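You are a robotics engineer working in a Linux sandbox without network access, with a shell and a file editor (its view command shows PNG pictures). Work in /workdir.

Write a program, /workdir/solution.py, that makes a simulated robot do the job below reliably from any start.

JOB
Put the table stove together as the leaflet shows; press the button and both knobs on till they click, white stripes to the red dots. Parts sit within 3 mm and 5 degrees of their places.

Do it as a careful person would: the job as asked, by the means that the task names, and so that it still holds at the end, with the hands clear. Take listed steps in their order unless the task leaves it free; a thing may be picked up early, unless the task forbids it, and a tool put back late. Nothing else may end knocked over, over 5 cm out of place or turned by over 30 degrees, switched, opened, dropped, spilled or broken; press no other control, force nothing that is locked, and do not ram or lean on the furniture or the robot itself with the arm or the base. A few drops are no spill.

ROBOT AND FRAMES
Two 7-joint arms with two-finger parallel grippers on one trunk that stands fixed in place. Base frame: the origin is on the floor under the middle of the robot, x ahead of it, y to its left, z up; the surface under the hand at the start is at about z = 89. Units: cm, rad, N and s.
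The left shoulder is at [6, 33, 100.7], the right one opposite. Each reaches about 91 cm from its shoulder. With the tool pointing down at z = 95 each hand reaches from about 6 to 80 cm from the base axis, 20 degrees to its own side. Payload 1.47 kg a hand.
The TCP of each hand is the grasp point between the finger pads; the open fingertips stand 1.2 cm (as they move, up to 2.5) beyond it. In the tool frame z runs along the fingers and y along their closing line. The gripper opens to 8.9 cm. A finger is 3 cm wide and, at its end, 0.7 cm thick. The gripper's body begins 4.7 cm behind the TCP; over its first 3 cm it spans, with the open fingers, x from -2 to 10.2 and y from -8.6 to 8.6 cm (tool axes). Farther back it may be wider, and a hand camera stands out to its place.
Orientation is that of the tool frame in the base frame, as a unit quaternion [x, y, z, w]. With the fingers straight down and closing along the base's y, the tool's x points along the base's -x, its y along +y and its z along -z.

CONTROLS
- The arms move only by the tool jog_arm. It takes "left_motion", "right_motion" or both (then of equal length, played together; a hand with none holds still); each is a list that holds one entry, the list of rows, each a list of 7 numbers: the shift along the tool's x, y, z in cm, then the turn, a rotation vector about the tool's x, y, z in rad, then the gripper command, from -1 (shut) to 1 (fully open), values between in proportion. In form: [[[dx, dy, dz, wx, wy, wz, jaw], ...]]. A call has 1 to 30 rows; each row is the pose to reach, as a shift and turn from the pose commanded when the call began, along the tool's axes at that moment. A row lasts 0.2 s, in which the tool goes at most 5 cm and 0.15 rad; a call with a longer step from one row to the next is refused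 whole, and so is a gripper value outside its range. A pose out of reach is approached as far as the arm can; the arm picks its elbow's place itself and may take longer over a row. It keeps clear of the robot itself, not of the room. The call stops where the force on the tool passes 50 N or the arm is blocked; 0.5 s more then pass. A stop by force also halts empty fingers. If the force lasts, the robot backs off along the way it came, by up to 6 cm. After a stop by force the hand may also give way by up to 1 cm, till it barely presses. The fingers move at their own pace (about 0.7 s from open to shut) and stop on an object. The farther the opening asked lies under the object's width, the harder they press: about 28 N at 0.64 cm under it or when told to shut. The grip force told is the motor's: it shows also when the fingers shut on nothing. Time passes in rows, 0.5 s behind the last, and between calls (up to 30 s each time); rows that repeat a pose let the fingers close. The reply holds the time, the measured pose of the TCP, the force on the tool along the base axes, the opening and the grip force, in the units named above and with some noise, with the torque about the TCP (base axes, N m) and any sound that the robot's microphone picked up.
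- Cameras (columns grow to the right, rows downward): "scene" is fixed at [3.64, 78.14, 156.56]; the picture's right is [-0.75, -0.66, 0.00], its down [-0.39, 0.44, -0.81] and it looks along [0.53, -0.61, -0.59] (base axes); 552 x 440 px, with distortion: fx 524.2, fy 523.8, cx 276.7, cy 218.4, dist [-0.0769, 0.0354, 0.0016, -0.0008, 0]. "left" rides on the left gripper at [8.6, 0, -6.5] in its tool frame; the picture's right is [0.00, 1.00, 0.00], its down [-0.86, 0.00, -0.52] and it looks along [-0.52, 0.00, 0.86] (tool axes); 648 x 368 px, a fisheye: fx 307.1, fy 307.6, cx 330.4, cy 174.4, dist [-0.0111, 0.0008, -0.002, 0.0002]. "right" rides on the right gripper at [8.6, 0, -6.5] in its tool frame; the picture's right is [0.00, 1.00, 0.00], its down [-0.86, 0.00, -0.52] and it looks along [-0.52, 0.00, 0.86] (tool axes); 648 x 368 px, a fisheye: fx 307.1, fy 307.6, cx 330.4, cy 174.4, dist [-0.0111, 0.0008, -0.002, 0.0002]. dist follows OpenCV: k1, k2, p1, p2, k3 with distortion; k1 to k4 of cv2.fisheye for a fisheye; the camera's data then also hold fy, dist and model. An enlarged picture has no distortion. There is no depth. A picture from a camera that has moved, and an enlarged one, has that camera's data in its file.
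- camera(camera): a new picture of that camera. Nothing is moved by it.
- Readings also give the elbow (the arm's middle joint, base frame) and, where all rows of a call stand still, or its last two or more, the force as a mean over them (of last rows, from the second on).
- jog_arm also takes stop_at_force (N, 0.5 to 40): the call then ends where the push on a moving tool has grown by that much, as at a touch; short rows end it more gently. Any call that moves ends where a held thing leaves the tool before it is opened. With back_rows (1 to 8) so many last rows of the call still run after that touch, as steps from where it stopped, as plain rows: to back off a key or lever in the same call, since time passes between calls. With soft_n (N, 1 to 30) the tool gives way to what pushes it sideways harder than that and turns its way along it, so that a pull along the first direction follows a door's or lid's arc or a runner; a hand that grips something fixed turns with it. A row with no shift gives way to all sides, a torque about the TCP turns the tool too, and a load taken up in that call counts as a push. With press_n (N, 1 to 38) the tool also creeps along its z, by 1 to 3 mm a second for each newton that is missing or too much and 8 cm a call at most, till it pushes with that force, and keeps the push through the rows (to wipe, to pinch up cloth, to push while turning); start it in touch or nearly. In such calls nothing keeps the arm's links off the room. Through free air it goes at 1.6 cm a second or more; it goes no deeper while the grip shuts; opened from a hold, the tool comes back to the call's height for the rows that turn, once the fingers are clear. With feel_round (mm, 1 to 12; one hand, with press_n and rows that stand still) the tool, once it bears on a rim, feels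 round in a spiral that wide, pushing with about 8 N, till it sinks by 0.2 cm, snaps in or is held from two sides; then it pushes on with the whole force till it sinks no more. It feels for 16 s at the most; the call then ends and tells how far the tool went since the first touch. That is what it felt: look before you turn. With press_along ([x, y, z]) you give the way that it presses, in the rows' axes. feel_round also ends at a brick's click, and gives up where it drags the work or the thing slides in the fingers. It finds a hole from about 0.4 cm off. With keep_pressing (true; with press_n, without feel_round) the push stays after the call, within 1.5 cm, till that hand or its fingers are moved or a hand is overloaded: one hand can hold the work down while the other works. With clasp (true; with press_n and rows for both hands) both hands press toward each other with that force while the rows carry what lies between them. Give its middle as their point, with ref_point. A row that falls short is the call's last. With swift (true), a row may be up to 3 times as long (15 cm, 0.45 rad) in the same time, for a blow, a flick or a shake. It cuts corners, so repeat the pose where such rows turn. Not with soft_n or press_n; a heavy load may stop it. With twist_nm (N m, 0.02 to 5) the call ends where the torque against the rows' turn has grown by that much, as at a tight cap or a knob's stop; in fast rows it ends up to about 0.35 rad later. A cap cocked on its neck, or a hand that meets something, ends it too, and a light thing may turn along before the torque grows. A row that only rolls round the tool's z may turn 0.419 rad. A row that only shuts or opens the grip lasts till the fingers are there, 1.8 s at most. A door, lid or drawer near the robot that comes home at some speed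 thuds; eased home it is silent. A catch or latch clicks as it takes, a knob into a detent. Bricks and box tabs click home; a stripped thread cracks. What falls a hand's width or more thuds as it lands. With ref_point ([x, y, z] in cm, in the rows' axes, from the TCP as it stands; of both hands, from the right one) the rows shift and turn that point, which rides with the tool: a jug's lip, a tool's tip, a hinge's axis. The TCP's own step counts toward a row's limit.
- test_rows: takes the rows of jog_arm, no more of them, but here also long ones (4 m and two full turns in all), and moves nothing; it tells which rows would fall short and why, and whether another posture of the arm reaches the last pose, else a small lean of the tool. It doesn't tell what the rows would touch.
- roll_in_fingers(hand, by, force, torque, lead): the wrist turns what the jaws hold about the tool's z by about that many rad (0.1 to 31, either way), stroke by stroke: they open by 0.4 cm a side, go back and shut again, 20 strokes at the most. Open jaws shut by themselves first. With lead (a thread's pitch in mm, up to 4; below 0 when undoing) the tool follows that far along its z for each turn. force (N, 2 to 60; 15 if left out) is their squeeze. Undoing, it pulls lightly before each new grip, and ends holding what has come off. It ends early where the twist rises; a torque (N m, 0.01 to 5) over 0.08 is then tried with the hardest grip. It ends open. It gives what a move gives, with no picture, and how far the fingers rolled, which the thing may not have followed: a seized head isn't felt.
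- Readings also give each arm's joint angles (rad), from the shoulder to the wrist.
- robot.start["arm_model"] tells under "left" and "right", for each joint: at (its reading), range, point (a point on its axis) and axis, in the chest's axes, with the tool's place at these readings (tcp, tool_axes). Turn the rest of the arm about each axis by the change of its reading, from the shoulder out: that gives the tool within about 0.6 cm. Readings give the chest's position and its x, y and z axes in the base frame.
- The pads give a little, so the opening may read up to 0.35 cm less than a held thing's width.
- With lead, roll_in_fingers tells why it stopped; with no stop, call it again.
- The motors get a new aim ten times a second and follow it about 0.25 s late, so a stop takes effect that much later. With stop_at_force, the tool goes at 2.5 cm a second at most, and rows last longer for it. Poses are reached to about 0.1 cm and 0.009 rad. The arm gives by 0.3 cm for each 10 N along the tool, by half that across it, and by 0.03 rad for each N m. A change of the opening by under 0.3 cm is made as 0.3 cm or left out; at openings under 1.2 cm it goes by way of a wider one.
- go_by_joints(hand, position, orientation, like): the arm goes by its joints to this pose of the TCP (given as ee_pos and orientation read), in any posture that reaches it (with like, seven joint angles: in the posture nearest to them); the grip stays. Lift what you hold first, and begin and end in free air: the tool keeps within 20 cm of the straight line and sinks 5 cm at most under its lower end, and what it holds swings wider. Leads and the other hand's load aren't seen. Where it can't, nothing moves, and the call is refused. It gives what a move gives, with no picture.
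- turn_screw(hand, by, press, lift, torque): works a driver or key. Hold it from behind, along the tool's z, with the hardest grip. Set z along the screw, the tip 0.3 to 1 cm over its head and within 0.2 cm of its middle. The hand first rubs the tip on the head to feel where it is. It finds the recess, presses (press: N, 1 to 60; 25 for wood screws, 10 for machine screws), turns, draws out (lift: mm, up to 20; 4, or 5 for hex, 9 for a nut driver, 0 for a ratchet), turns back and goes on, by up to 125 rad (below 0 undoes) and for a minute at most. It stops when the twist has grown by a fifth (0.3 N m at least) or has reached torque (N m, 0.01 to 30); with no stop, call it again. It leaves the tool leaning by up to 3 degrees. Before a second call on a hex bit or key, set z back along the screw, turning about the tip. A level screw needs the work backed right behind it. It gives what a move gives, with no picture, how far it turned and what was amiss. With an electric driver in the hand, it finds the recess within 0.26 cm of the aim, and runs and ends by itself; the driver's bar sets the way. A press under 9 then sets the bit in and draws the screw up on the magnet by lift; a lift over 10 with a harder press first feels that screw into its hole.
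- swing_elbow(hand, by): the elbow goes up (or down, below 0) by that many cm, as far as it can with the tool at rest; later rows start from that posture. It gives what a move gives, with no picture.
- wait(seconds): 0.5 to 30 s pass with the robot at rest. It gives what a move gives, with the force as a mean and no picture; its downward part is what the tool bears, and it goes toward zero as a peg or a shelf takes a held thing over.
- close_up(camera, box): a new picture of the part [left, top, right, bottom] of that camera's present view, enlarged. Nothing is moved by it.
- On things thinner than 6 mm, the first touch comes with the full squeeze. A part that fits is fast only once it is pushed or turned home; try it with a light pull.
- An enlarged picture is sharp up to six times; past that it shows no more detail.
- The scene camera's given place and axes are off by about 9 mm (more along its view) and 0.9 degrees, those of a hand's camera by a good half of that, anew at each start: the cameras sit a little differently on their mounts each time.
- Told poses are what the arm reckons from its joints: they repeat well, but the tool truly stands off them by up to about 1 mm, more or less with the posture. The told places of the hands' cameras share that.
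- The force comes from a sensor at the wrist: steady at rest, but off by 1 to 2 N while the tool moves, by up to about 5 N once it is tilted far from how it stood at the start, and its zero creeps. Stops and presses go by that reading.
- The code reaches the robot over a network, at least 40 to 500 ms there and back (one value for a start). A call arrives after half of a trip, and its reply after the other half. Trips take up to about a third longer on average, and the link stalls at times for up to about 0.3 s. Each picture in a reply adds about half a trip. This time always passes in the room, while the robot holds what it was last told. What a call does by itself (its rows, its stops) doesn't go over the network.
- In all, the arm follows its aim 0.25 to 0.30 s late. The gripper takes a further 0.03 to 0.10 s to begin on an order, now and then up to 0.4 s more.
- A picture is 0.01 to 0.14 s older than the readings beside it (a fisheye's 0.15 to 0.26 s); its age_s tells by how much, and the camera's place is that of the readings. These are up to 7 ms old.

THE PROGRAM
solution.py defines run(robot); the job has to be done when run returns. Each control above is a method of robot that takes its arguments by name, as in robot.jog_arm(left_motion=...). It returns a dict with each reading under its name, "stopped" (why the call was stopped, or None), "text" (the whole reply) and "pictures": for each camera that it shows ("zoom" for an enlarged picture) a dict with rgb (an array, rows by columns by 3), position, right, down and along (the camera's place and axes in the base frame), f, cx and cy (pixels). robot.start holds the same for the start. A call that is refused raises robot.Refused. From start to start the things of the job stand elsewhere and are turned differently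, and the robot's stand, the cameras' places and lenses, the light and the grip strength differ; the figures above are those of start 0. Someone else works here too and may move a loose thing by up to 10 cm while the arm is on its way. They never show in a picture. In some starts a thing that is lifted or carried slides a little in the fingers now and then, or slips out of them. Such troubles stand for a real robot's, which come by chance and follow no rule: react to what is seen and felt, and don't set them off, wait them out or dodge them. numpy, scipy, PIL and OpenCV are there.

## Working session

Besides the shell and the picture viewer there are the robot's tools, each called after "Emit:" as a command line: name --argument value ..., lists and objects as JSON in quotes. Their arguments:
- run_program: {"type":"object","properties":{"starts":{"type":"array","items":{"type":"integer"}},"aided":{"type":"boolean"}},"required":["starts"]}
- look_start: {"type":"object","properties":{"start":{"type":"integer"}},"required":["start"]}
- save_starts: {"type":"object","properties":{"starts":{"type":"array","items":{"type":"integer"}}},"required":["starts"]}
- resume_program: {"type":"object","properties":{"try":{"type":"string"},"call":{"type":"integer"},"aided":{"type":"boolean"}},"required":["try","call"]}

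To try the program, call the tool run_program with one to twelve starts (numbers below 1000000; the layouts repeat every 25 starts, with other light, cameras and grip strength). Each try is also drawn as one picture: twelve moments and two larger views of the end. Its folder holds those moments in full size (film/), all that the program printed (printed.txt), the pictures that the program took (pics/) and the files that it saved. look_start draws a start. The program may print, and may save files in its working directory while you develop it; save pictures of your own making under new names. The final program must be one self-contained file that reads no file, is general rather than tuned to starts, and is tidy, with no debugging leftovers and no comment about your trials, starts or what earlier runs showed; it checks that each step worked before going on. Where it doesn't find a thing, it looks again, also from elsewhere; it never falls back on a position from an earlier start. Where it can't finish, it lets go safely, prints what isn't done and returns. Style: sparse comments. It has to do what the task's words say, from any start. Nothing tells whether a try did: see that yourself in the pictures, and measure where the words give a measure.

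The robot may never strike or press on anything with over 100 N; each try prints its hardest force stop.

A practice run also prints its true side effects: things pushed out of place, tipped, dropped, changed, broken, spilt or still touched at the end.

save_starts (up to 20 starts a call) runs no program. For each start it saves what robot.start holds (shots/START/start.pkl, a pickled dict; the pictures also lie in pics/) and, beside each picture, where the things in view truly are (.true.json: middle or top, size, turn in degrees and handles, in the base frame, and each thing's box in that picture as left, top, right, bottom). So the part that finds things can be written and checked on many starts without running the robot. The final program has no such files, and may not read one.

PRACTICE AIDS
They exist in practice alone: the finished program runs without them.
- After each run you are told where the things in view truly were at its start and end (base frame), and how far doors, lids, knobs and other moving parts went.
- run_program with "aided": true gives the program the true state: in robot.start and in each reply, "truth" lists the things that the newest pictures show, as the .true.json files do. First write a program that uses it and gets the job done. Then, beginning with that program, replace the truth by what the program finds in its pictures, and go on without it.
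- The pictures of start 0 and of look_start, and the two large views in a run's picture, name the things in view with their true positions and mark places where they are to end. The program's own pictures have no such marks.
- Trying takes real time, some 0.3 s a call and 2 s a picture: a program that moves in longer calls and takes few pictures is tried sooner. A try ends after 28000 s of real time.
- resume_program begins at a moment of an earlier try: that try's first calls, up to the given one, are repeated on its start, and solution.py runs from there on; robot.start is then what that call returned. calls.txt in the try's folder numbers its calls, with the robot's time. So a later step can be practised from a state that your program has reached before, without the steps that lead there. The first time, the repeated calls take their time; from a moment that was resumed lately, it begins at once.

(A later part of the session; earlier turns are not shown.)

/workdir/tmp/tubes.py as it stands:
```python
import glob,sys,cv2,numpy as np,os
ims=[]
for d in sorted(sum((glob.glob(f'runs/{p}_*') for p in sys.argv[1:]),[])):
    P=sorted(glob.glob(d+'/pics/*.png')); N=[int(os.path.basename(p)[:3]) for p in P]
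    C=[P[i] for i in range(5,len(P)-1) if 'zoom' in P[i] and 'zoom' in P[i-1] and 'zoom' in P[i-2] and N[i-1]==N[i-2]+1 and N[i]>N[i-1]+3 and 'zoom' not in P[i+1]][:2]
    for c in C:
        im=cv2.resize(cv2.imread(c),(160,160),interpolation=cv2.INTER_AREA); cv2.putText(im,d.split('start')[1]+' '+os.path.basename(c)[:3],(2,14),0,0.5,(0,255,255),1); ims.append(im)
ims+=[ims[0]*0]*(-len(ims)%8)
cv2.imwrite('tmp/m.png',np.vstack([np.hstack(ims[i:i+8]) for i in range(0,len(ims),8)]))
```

Emit:
run_program --starts '[131,132,133,159,135,136]'

```text
start 131: the program ran to its end; ended at 544 s after 352 calls; force stops 0; side effects: none; picture: runs/045_start131/film.png
truly, at the start (base frame, cm): table stove middle [57.2, 3.4, 92.6], turned -94.0 degrees; brass mixing tube middle [47.5, 43.4, 90.5], turned -87.0 degrees; large burner crown middle [55.0, 43.1, 90.9], turned -87.0 degrees; large burner lid middle [54.6, 35.9, 90.1], turned -2.0 degrees; stove grate middle [77.6, 38.8, 91.8], turned 55.0 degrees; brass mixing tube middle [47.5, -22.4, 90.5], turned 164.0 degrees; small burner crown middle [55.2, -25.1, 90.9], turned -177.0 degrees; small burner lid middle [57.9, -35.0, 90.1], turned -87.0 degrees; stove grate middle [71.6, -32.1, 91.8], turned -136.0 degrees; stove knob middle [48.0, 32.4, 90.6], turned -87.0 degrees; stove knob middle [50.4, -36.1, 90.6], turned -87.0 degrees; igniter button middle [50.1, -30.3, 90.1], turned -87.0 degrees; grey stove parts tray middle [61.2, 38.6, 89.5], turned -87.0 degrees; white stove parts tray middle [63.6, -29.8, 89.5], turned -87.0 degrees
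truly, at the end (base frame, cm): table stove middle [57.2, 3.4, 92.6], turned -94.0 degrees; large burner crown middle [60.3, 13.0, 96.5], turned -167.0 degrees; large burner lid middle [60.3, 13.0, 98.1], turned -7.0 degrees; stove grate middle [60.2, 13.0, 97.6], turned 86.0 degrees; small burner crown middle [58.8, -6.5, 96.5], turned -166.0 degrees; small burner lid middle [58.8, -6.6, 98.1], turned -46.0 degrees; stove grate middle [58.8, -6.6, 97.6], turned 175.0 degrees; stove knob middle [47.6, 9.5, 96.2], turned -94.0 degrees; stove knob middle [46.8, -1.2, 96.2], turned -94.0 degrees; igniter button middle [48.2, 18.1, 95.8], turned -77.0 degrees; grey stove parts tray middle [61.2, 38.6, 89.5], turned -87.0 degrees; white stove parts tray middle [63.5, -29.9, 89.5], turned -87.0 degrees
All parts are on.

start 132: the program ran to its end; ended at 603 s after 370 calls; force stops 0; side effects: none; picture: runs/045_start132/film.png
truly, at the start (base frame, cm): table stove middle [65.6, -1.8, 92.6], turned -94.0 degrees; brass mixing tube middle [52.7, 39.0, 90.5], turned -94.0 degrees; large burner crown middle [60.1, 37.8, 90.9], turned -94.0 degrees; large burner lid middle [59.5, 28.2, 90.1], turned -94.0 degrees; stove grate middle [76.9, 35.7, 91.8], turned -26.0 degrees; brass mixing tube middle [51.2, -29.3, 90.5], turned 90.0 degrees; small burner crown middle [60.0, -30.7, 90.9], turned -87.0 degrees; small burner lid middle [60.5, -40.3, 90.1], turned -87.0 degrees; stove grate middle [77.5, -37.8, 91.8], turned -160.0 degrees; stove knob middle [51.9, 28.0, 90.6], turned -94.0 degrees; stove knob middle [53.0, -41.4, 90.6], turned -87.0 degrees; igniter button middle [52.7, -35.6, 90.1], turned -87.0 degrees
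truly, at the end (base frame, cm): table stove middle [65.6, -1.8, 92.6], turned -94.0 degrees; large burner crown middle [68.6, 7.9, 96.5], turned -38.0 degrees; large burner lid middle [68.7, 7.8, 98.1], turned -68.0 degrees; stove grate middle [68.6, 7.9, 97.6], turned -4.0 degrees; small burner crown middle [67.1, -11.7, 96.5], turned -32.0 degrees; small burner lid middle [67.1, -11.6, 98.1], turned -16.0 degrees; stove grate middle [67.1, -11.7, 97.6], turned 175.0 degrees; stove knob middle [55.9, 4.4, 96.2], turned -94.0 degrees; stove knob middle [55.1, -6.4, 96.2], turned -94.0 degrees; igniter button middle [56.6, 13.0, 95.8], turned -61.0 degrees; grey stove parts tray middle [65.8, 32.6, 89.5], turned -94.0 degrees; white stove parts tray middle [66.2, -35.2, 89.5], turned -87.0 degrees
All parts are on.

start 133: the program ran to its end; ended at 619 s after 365 calls; force stops 0; side effects: none; picture: runs/045_start133/film.png
truly, at the start (base frame, cm): table stove middle [65.5, 4.0, 92.6], turned -90.0 degrees; brass mixing tube middle [51.8, 43.8, 90.5], turned -91.0 degrees; large burner crown middle [59.3, 43.0, 90.9], turned -91.0 degrees; large burner lid middle [59.2, 33.4, 90.1], turned -91.0 degrees; stove grate middle [74.5, 36.6, 91.8], turned -134.0 degrees; brass mixing tube middle [47.5, -26.6, 90.1], turned -86.0 degrees; small burner crown middle [61.8, -26.4, 90.9], turned 89.0 degrees; small burner lid middle [59.5, -33.8, 90.1], turned -90.0 degrees; stove grate middle [77.9, -32.6, 91.8], turned -58.0 degrees; stove knob middle [51.7, 32.8, 90.6], turned -91.0 degrees; stove knob middle [52.0, -34.5, 90.6], turned -90.0 degrees; igniter button middle [52.0, -28.7, 90.1], turned -90.0 degrees
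truly, at the end (base frame, cm): table stove middle [65.5, 4.0, 92.6], turned -90.0 degrees; large burner crown middle [67.8, 13.8, 96.5], turned -121.0 degrees; large burner lid middle [67.8, 13.7, 98.1], turned -76.0 degrees; stove grate middle [67.8, 13.8, 97.6], turned -180.0 degrees; small burner crown middle [67.8, -5.7, 96.5], turned 119.0 degrees; small burner lid middle [67.8, -5.8, 98.1], turned -15.0 degrees; stove grate middle [67.9, -5.9, 97.6], turned -90.0 degrees; stove knob middle [55.4, 9.4, 96.2], turned -90.0 degrees; stove knob middle [55.4, -1.4, 96.2], turned -90.0 degrees; igniter button middle [55.4, 18.0, 95.8], turned -45.0 degrees; grey stove parts tray middle [65.2, 38.1, 89.5], turned -91.0 degrees; white stove parts tray middle [65.5, -29.0, 89.5], turned -90.0 degrees
All parts are on.

start 159: the program ran to its end; ended at 589 s after 353 calls; force stops 0; side effects: none; picture: runs/045_start159/film.png
truly, at the start (base frame, cm): table stove middle [62.4, 14.9, 92.6], turned -91.0 degrees; brass mixing tube middle [46.9, 54.3, 90.5], turned -94.0 degrees; large burner crown middle [54.4, 53.2, 90.9], turned -94.0 degrees; large burner lid middle [55.1, 44.1, 90.1], turned -66.0 degrees; stove grate middle [70.7, 45.1, 91.8], turned -17.0 degrees; brass mixing tube middle [43.0, -8.0, 90.1], turned -73.0 degrees; small burner crown middle [56.5, -15.2, 90.9], turned -49.0 degrees; small burner lid middle [54.5, -23.8, 90.1], turned -90.0 degrees; stove grate middle [68.5, -19.0, 92.0], turned -90.0 degrees; stove knob middle [46.2, 43.4, 90.6], turned -94.0 degrees; stove knob middle [47.0, -24.5, 90.6], turned -90.0 degrees; igniter button middle [47.0, -18.7, 90.1], turned -90.0 degrees; grey stove parts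 tray middle [60.0, 48.0, 89.5], turned -94.0 degrees
truly, at the end (base frame, cm): table stove middle [62.4, 14.9, 92.6], turned -91.0 degrees; large burner crown middle [64.8, 24.7, 96.5], turned -49.0 degrees; large burner lid middle [64.9, 24.7, 98.1], turned -95.0 degrees; stove grate middle [64.8, 24.7, 97.6], turned -1.0 degrees; small burner crown middle [64.6, 5.1, 96.5], turned -34.0 degrees; small burner lid middle [64.7, 5.1, 98.1], turned -75.0 degrees; stove grate middle [64.6, 5.1, 97.6], turned -91.0 degrees; stove knob middle [52.4, 20.4, 96.2], turned -90.0 degrees; stove knob middle [52.2, 9.6, 96.2], turned -91.0 degrees; igniter button middle [52.5, 29.0, 95.8], turned -33.0 degrees; grey stove parts tray middle [60.0, 48.0, 89.5], turned -94.0 degrees; white stove parts tray middle [60.5, -19.0, 89.5], turned -90.0 degrees
All parts are on.

start 135: the program ran to its end; ended at 677 s after 376 calls; force stops 0; side effects: none; picture: runs/045_start135/film.png
truly, at the start (base frame, cm): table stove middle [67.2, 8.0, 92.6], turned -93.0 degrees; brass mixing tube middle [51.0, 48.3, 90.5], turned -92.0 degrees; large burner crown middle [58.5, 47.2, 90.9], turned -92.0 degrees; large burner lid middle [64.9, 37.0, 90.1], turned 82.0 degrees; stove grate middle [81.4, 43.0, 91.8], turned 53.0 degrees; brass mixing tube middle [48.0, -11.4, 90.1], turned 60.0 degrees; small burner crown middle [62.6, -20.6, 90.9], turned -146.0 degrees; small burner lid middle [59.0, -32.8, 90.1], turned -85.0 degrees; stove grate middle [78.7, -27.9, 91.8], turned -45.0 degrees; stove knob middle [50.5, 37.3, 90.6], turned -92.0 degrees; stove knob middle [51.6, -34.2, 90.6], turned -85.0 degrees; igniter button middle [51.1, -28.4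, 90.1], turned -85.0 degrees
truly, at the end (base frame, cm): table stove middle [67.2, 8.0, 92.6], turned -93.0 degrees; large burner crown middle [70.1, 17.7, 96.5], turned -36.0 degrees; large burner lid middle [70.1, 17.7, 98.1], turned 138.0 degrees; stove grate middle [70.1, 17.7, 97.6], turned -3.0 degrees; small burner crown middle [68.9, -1.9, 96.5], turned -135.0 degrees; small burner lid middle [68.9, -1.9, 98.1], turned -58.0 degrees; stove grate middle [68.9, -1.9, 97.6], turned -93.0 degrees; stove knob middle [57.4, 14.0, 96.2], turned -93.0 degrees; stove knob middle [56.8, 3.3, 96.2], turned -93.0 degrees; igniter button middle [57.9, 22.6, 95.8], turned -41.0 degrees; grey stove parts tray middle [64.2, 42.2, 89.5], turned -92.0 degrees; white stove parts tray middle [64.5, -27.5, 89.5], turned -85.0 degrees
All parts are on.

start 136: the program ran to its end; ended at 560 s after 360 calls; force stops 0; side effects: none; picture: runs/045_start136/film.png
truly, at the start (base frame, cm): table stove middle [62.3, 9.1, 92.6], turned -97.0 degrees; brass mixing tube middle [45.7, 49.6, 90.5], turned -94.0 degrees; large burner crown middle [53.1, 48.4, 90.9], turned -94.0 degrees; large burner lid middle [53.2, 40.3, 90.1], turned 167.0 degrees; stove grate middle [69.4, 45.9, 91.8], turned 45.0 degrees; brass mixing tube middle [46.6, -18.4, 90.5], turned 26.0 degrees; small burner crown middle [53.3, -21.4, 90.9], turned 81.0 degrees; small burner lid middle [53.0, -28.9, 90.1], turned -91.0 degrees; stove grate middle [73.9, -27.0, 91.8], turned -107.0 degrees; stove knob middle [45.0, 38.6, 90.6], turned -94.0 degrees; stove knob middle [45.5, -29.5, 90.6], turned -91.0 degrees; igniter button middle [45.6, -23.7, 90.1], turned -91.0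 degrees; white stove parts tray middle [59.1, -24.3, 89.5], turned -91.0 degrees; grey stove parts tray middle [58.8, 43.2, 89.5], turned -94.0 degrees
truly, at the end (base frame, cm): table stove middle [62.3, 9.1, 92.6], turned -97.0 degrees; large burner crown middle [65.8, 18.6, 96.5], turned -146.0 degrees; large burner lid middle [65.8, 18.5, 98.1], turned 145.0 degrees; stove grate middle [65.8, 18.6, 97.6], turned -7.0 degrees; small burner crown middle [63.4, -0.9, 96.5], turned 104.0 degrees; small burner lid middle [63.4, -0.9, 98.1], turned -69.0 degrees; stove grate middle [63.4, -0.9, 97.6], turned -97.0 degrees; stove knob middle [52.9, 15.7, 96.2], turned -97.0 degrees; stove knob middle [51.6, 5.0, 96.2], turned -97.0 degrees; igniter button middle [54.0, 24.2, 95.8], turned -99.0 degrees; grey stove parts tray middle [58.8, 43.2, 89.5], turned -94.0 degrees; white stove parts tray middle [59.1, -24.3, 89.5], turned -91.0 degrees
truly, parts that move: window handle turns from 0 (shut) to 90 (open) degrees: 0 at the start, 0 to 0 on the way, 0 at the end
All parts are on.
```

```bash
cd /workdir && cmp solution.py tmp/cand3.py && echo same && wc -l solution.py && python3 tmp/tubes.py 044 045; ls
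```

```text
same
1447 solution.py
build.sh
faulty.sh
final.sh
pics
runs
shots
solution.py
src
src_v1
src_v2
src_v3
src_v4
src_v5
src_v6
src_v7
start0
tmp
```

View /workdir/tmp/m.png

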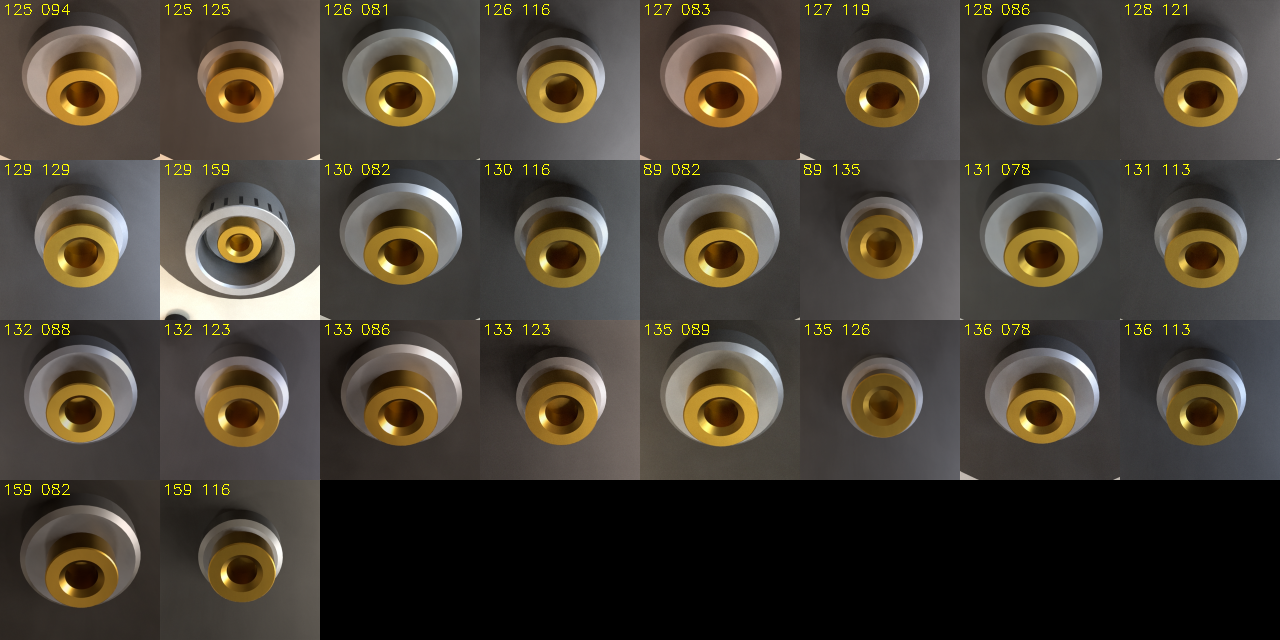

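```bash
cd /workdir && cat tmp/tubes.py; ls runs | tail -30; ls runs/$(ls runs | tail -1)
```

```text
import glob,sys,cv2,numpy as np,os
ims=[]
for d in sorted(sum((glob.glob(f'runs/{p}_*') for p in sys.argv[1:]),[])):
    P=sorted(glob.glob(d+'/pics/*.png')); N=[int(os.path.basename(p)[:3]) for p in P]
    C=[P[i] for i in range(5,len(P)-1) if 'zoom' in P[i] and 'zoom' in P[i-1] and 'zoom' in P[i-2] and N[i-1]==N[i-2]+1 and N[i]>N[i-1]+3 and 'zoom' not in P[i+1]][:2]
    for c in C:
        im=cv2.resize(cv2.imread(c),(160,160),interpolation=cv2.INTER_AREA); cv2.putText(im,d.split('start')[1]+' '+os.path.basename(c)[:3],(2,14),0,0.5,(0,255,255),1); ims.append(im)
ims+=[ims[0]*0]*(-len(ims)%8)
cv2.imwrite('tmp/m.png',np.vstack([np.hstack(ims[i:i+8]) for i in range(0,len(ims),8)]))
040_start4
041_start5
041_start6
041_start7
041_start9
042_start190
042_start66
042_start67
042_start68
042_start69
042_start70
043_start71
043_start72
043_start73
043_start74
043_start87
043_start88
044_start125
044_start126
044_start127
044_start128
044_start129
044_start130
044_start89
045_start131
045_start132
045_start133
045_start135
045_start136
045_start159
calls.txt
film
film.png
pics
printed.txt
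solution.py
```

```bash
cd /workdir && cat runs/044_start129/printed.txt; ls runs/044_start129/pics/*.png | xargs -n1 basename | tr '\n' ' '; echo; cut -c1-170 runs/044_start129/calls.txt | sed -n 20,165p; for d in runs/04[2-5]_*; do echo "$d: $(tr '\n' '|' < $d/printed.txt | cut -c1-200) $(cmp -s $d/solution.py solution.py && echo same)"; done
```

```text
All parts are on.
000_left.png 000_right.png 000_scene.png 008_zoom.png 012_zoom.png 017_zoom.png 021_zoom.png 025_zoom.png 033_zoom.png 037_zoom.png 042_zoom.png 046_zoom.png 050_zoom.png 055_left.png 059_zoom.png 064_zoom.png 071_left.png 075_zoom.png 080_zoom.png 086_zoom.png 088_zoom.png 090_zoom.png 097_zoom.png 103_right.png 107_zoom.png 112_zoom.png 117_zoom.png 121_zoom.png 122_zoom.png 129_zoom.png 134_left.png 137_zoom.png 142_zoom.png 148_zoom.png 151_zoom.png 152_zoom.png 159_zoom.png 165_right.png 168_zoom.png 173_zoom.png 179_zoom.png 182_zoom.png 183_zoom.png 190_zoom.png 194_left.png 196_zoom.png 201_zoom.png 206_zoom.png 209_zoom.png 210_zoom.png 217_zoom.png 223_right.png 225_zoom.png 229_zoom.png 235_zoom.png 238_zoom.png 239_zoom.png 245_zoom.png 250_left.png 253_zoom.png 258_zoom.png 264_zoom.png 268_zoom.png 269_zoom.png 277_zoom.png 281_right.png 285_zoom.png 290_zoom.png 295_zoom.png 300_zoom.png 301_zoom.png 307_zoom.png 310_left.png 313_zoom.png 318_zoom.png 323_zoom.png 326_zoom.png 327_zoom.png 340_zoom.png 345_right.png 349_zoom.png 353_zoom.png 358_zoom.png 362_zoom.png 363_zoom.png 375_zoom.png 379_right.png 383_zoom.png 387_zoom.png 392_zoom.png 396_zoom.png 397_zoom.png 408_zoom.png 
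20 40.7 s jog_arm
21 43.5 s jog_arm
22 44.8 s swing_elbow
23 47.6 s jog_arm
24 49.9 s jog_arm
25 50.2 s close_up
26 54.1 s jog_arm
27 55.7 s jog_arm
28 56.1 s close_up
29 57.8 s jog_arm
30 60.8 s jog_arm
31 63.0 s jog_arm
32 63.4 s close_up
33 65.2 s jog_arm
34 67.7 s jog_arm
35 68.0 s close_up
36 71.2 s jog_arm
37 73.1 s jog_arm
38 73.5 s close_up
39 76.8 s jog_arm
40 79.5 s jog_arm
41 82.0 s jog_arm
42 82.4 s camera
43 87.6 s jog_arm
44 89.9 s jog_arm
45 90.3 s close_up
46 93.6 s jog_arm
47 95.1 s jog_arm
48 97.2 s jog_arm
49 97.6 s close_up
50 100.0 s jog_arm
51 101.7 s jog_arm
52 104.5 s jog_arm
53 106.8 s jog_arm
54 107.2 s camera
55 111.9 s jog_arm
56 114.6 s jog_arm
57 115.0 s close_up
58 118.0 s jog_arm
59 119.5 s jog_arm
60 121.7 s jog_arm
61 122.1 s close_up
62 125.1 s jog_arm
63 127.2 s jog_arm
64 128.7 s jog_arm
65 131.0 s jog_arm
66 131.3 s close_up
67 135.3 s jog_arm
68 135.7 s close_up
69 136.2 s close_up
70 138.0 s jog_arm
71 141.6 s jog_arm
72 143.1 s jog_arm
73 145.0 s jog_arm
74 146.7 s jog_arm
75 147.0 s close_up
76 148.5 s jog_arm
77 152.1 s jog_arm
78 154.9 s jog_arm
79 157.6 s jog_arm
80 158.0 s camera
81 162.9 s jog_arm
82 165.3 s jog_arm
83 165.6 s close_up
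84 168.1 s jog_arm
85 169.7 s jog_arm
86 171.9 s jog_arm
87 172.3 s close_up
88 174.9 s jog_arm
89 176.9 s jog_arm
90 178.4 s jog_arm
91 180.7 s jog_arm
92 181.0 s close_up
93 184.5 s jog_arm
94 186.0 s jog_arm
95 186.4 s close_up
96 187.0 s close_up
97 188.7 s jog_arm
98 192.2 s jog_arm
99 193.8 s jog_arm
100 195.7 s jog_arm
101 197.4 s jog_arm
102 197.8 s close_up
103 199.3 s jog_arm
104 202.7 s jog_arm
105 205.6 s jog_arm
106 205.9 s camera
107 210.4 s jog_arm
108 212.7 s jog_arm
109 213.1 s close_up
110 216.4 s jog_arm
111 218.1 s jog_arm
112 219.8 s jog_arm
113 220.1 s close_up
114 225.5 s jog_arm
115 228.0 s jog_arm
116 229.9 s jog_arm
117 232.2 s jog_arm
118 232.6 s close_up
119 237.1 s jog_arm
120 238.6 s jog_arm
121 239.0 s close_up
122 239.8 s close_up
123 241.6 s jog_arm
124 245.1 s jog_arm
125 246.7 s jog_arm
126 248.8 s jog_arm
127 250.3 s jog_arm
128 250.7 s close_up
129 252.2 s jog_arm
130 255.8 s jog_arm
131 258.5 s jog_arm
132 261.2 s jog_arm
133 261.5 s camera
134 266.3 s jog_arm
135 268.7 s jog_arm
136 269.0 s close_up
137 272.6 s jog_arm
138 274.1 s jog_arm
139 275.8 s jog_arm
140 276.1 s close_up
141 280.5 s jog_arm
142 283.1 s jog_arm
143 285.2 s jog_arm
144 287.5 s jog_arm
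145 287.8 s close_up
146 291.4 s jog_arm
147 293.2 s jog_arm
148 293.6 s close_up
149 294.5 s close_up
150 296.3 s jog_arm
151 299.9 s jog_arm
152 301.4 s jog_arm
153 303.5 s jog_arm
154 305.0 s jog_arm
155 305.4 s close_up
156 307.0 s jog_arm
157 310.4 s jog_arm
158 313.3 s jog_arm
159 313.6 s camera
160 318.0 s jog_arm
161 318.4 s close_up
162 320.5 s jog_arm
163 322.6 s jog_arm
164 324.6 s jog_arm
165 325.0 s close_up
runs/042_start190: All parts are on.| same
runs/042_start66: All parts are on.| same
runs/042_start67: All parts are on.| same
runs/042_start68: All parts are on.| same
runs/042_start69: All parts are on.| same
runs/042_start70: All parts are on.| same
runs/043_start71: All parts are on.| same
runs/043_start72: grate on the stove's left: the left hand stopped short: stopped in row 6 (left hand): the held thing left the tool; the commanded pose is now the measured one|All parts are on.| same
runs/043_start73: All parts are on.| same
runs/043_start74: tube on the stove's right: the right hand stopped short: stopped in row 6 (right hand): the held thing left the tool; the commanded pose is now the measured one|All parts are on.| same
runs/043_start87: All parts are on.| same
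runs/043_start88: All parts are on.| same
runs/044_start125: All parts are on.| same
runs/044_start126: All parts are on.| same
runs/044_start127: All parts are on.| same
runs/044_start128: All parts are on.| same
runs/044_start129: All parts are on.| same
runs/044_start130: All parts are on.| same
runs/044_start89: All parts are on.| same
runs/045_start131: All parts are on.| same
runs/045_start132: All parts are on.| same
runs/045_start133: All parts are on.| same
runs/045_start135: All parts are on.| same
runs/045_start136: All parts are on.| same
runs/045_start159: All parts are on.| same
```

View /workdir/runs/044_start129/film.png

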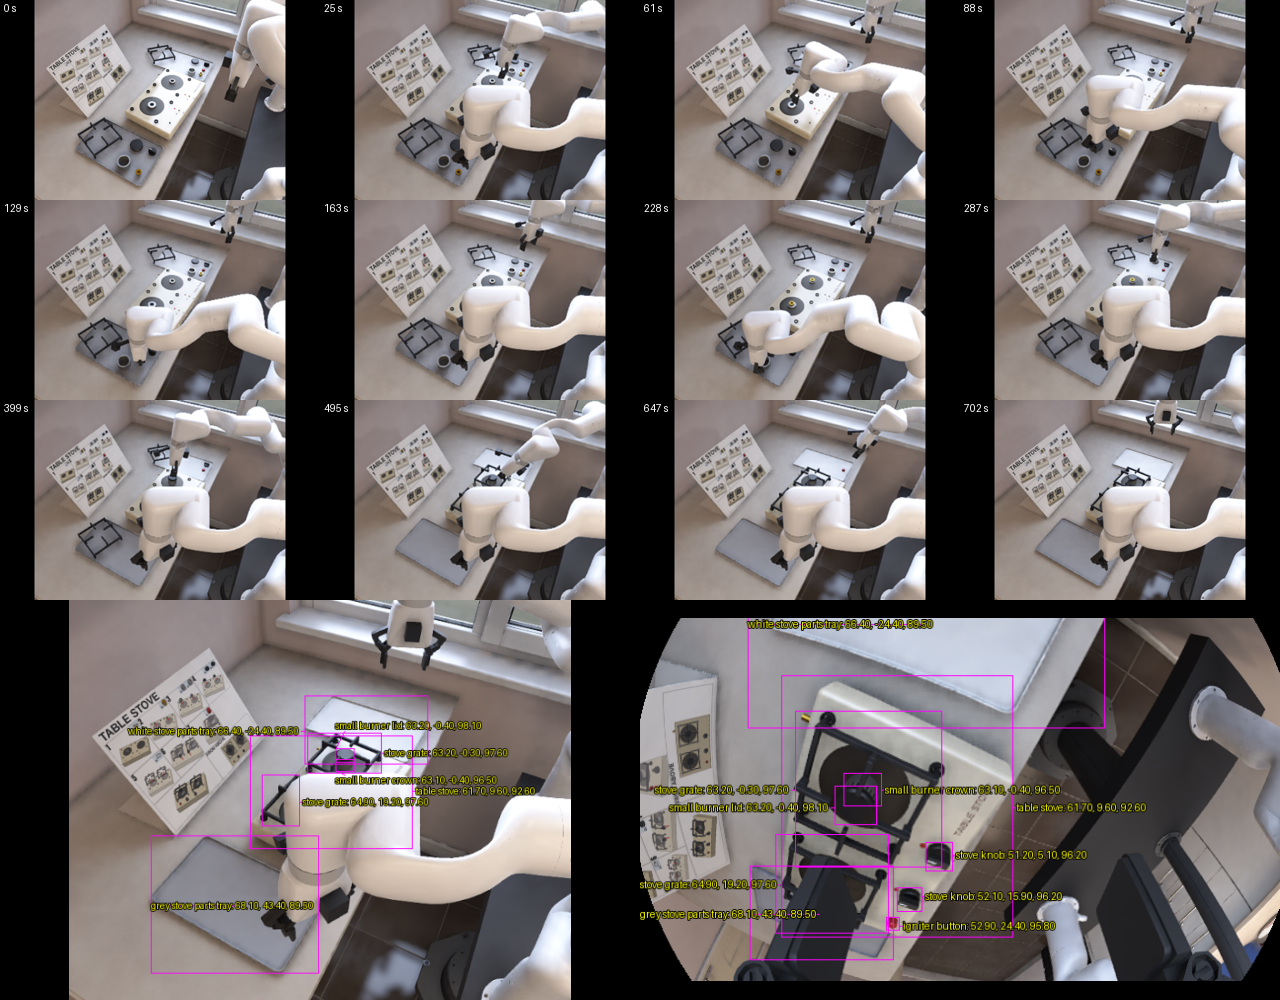

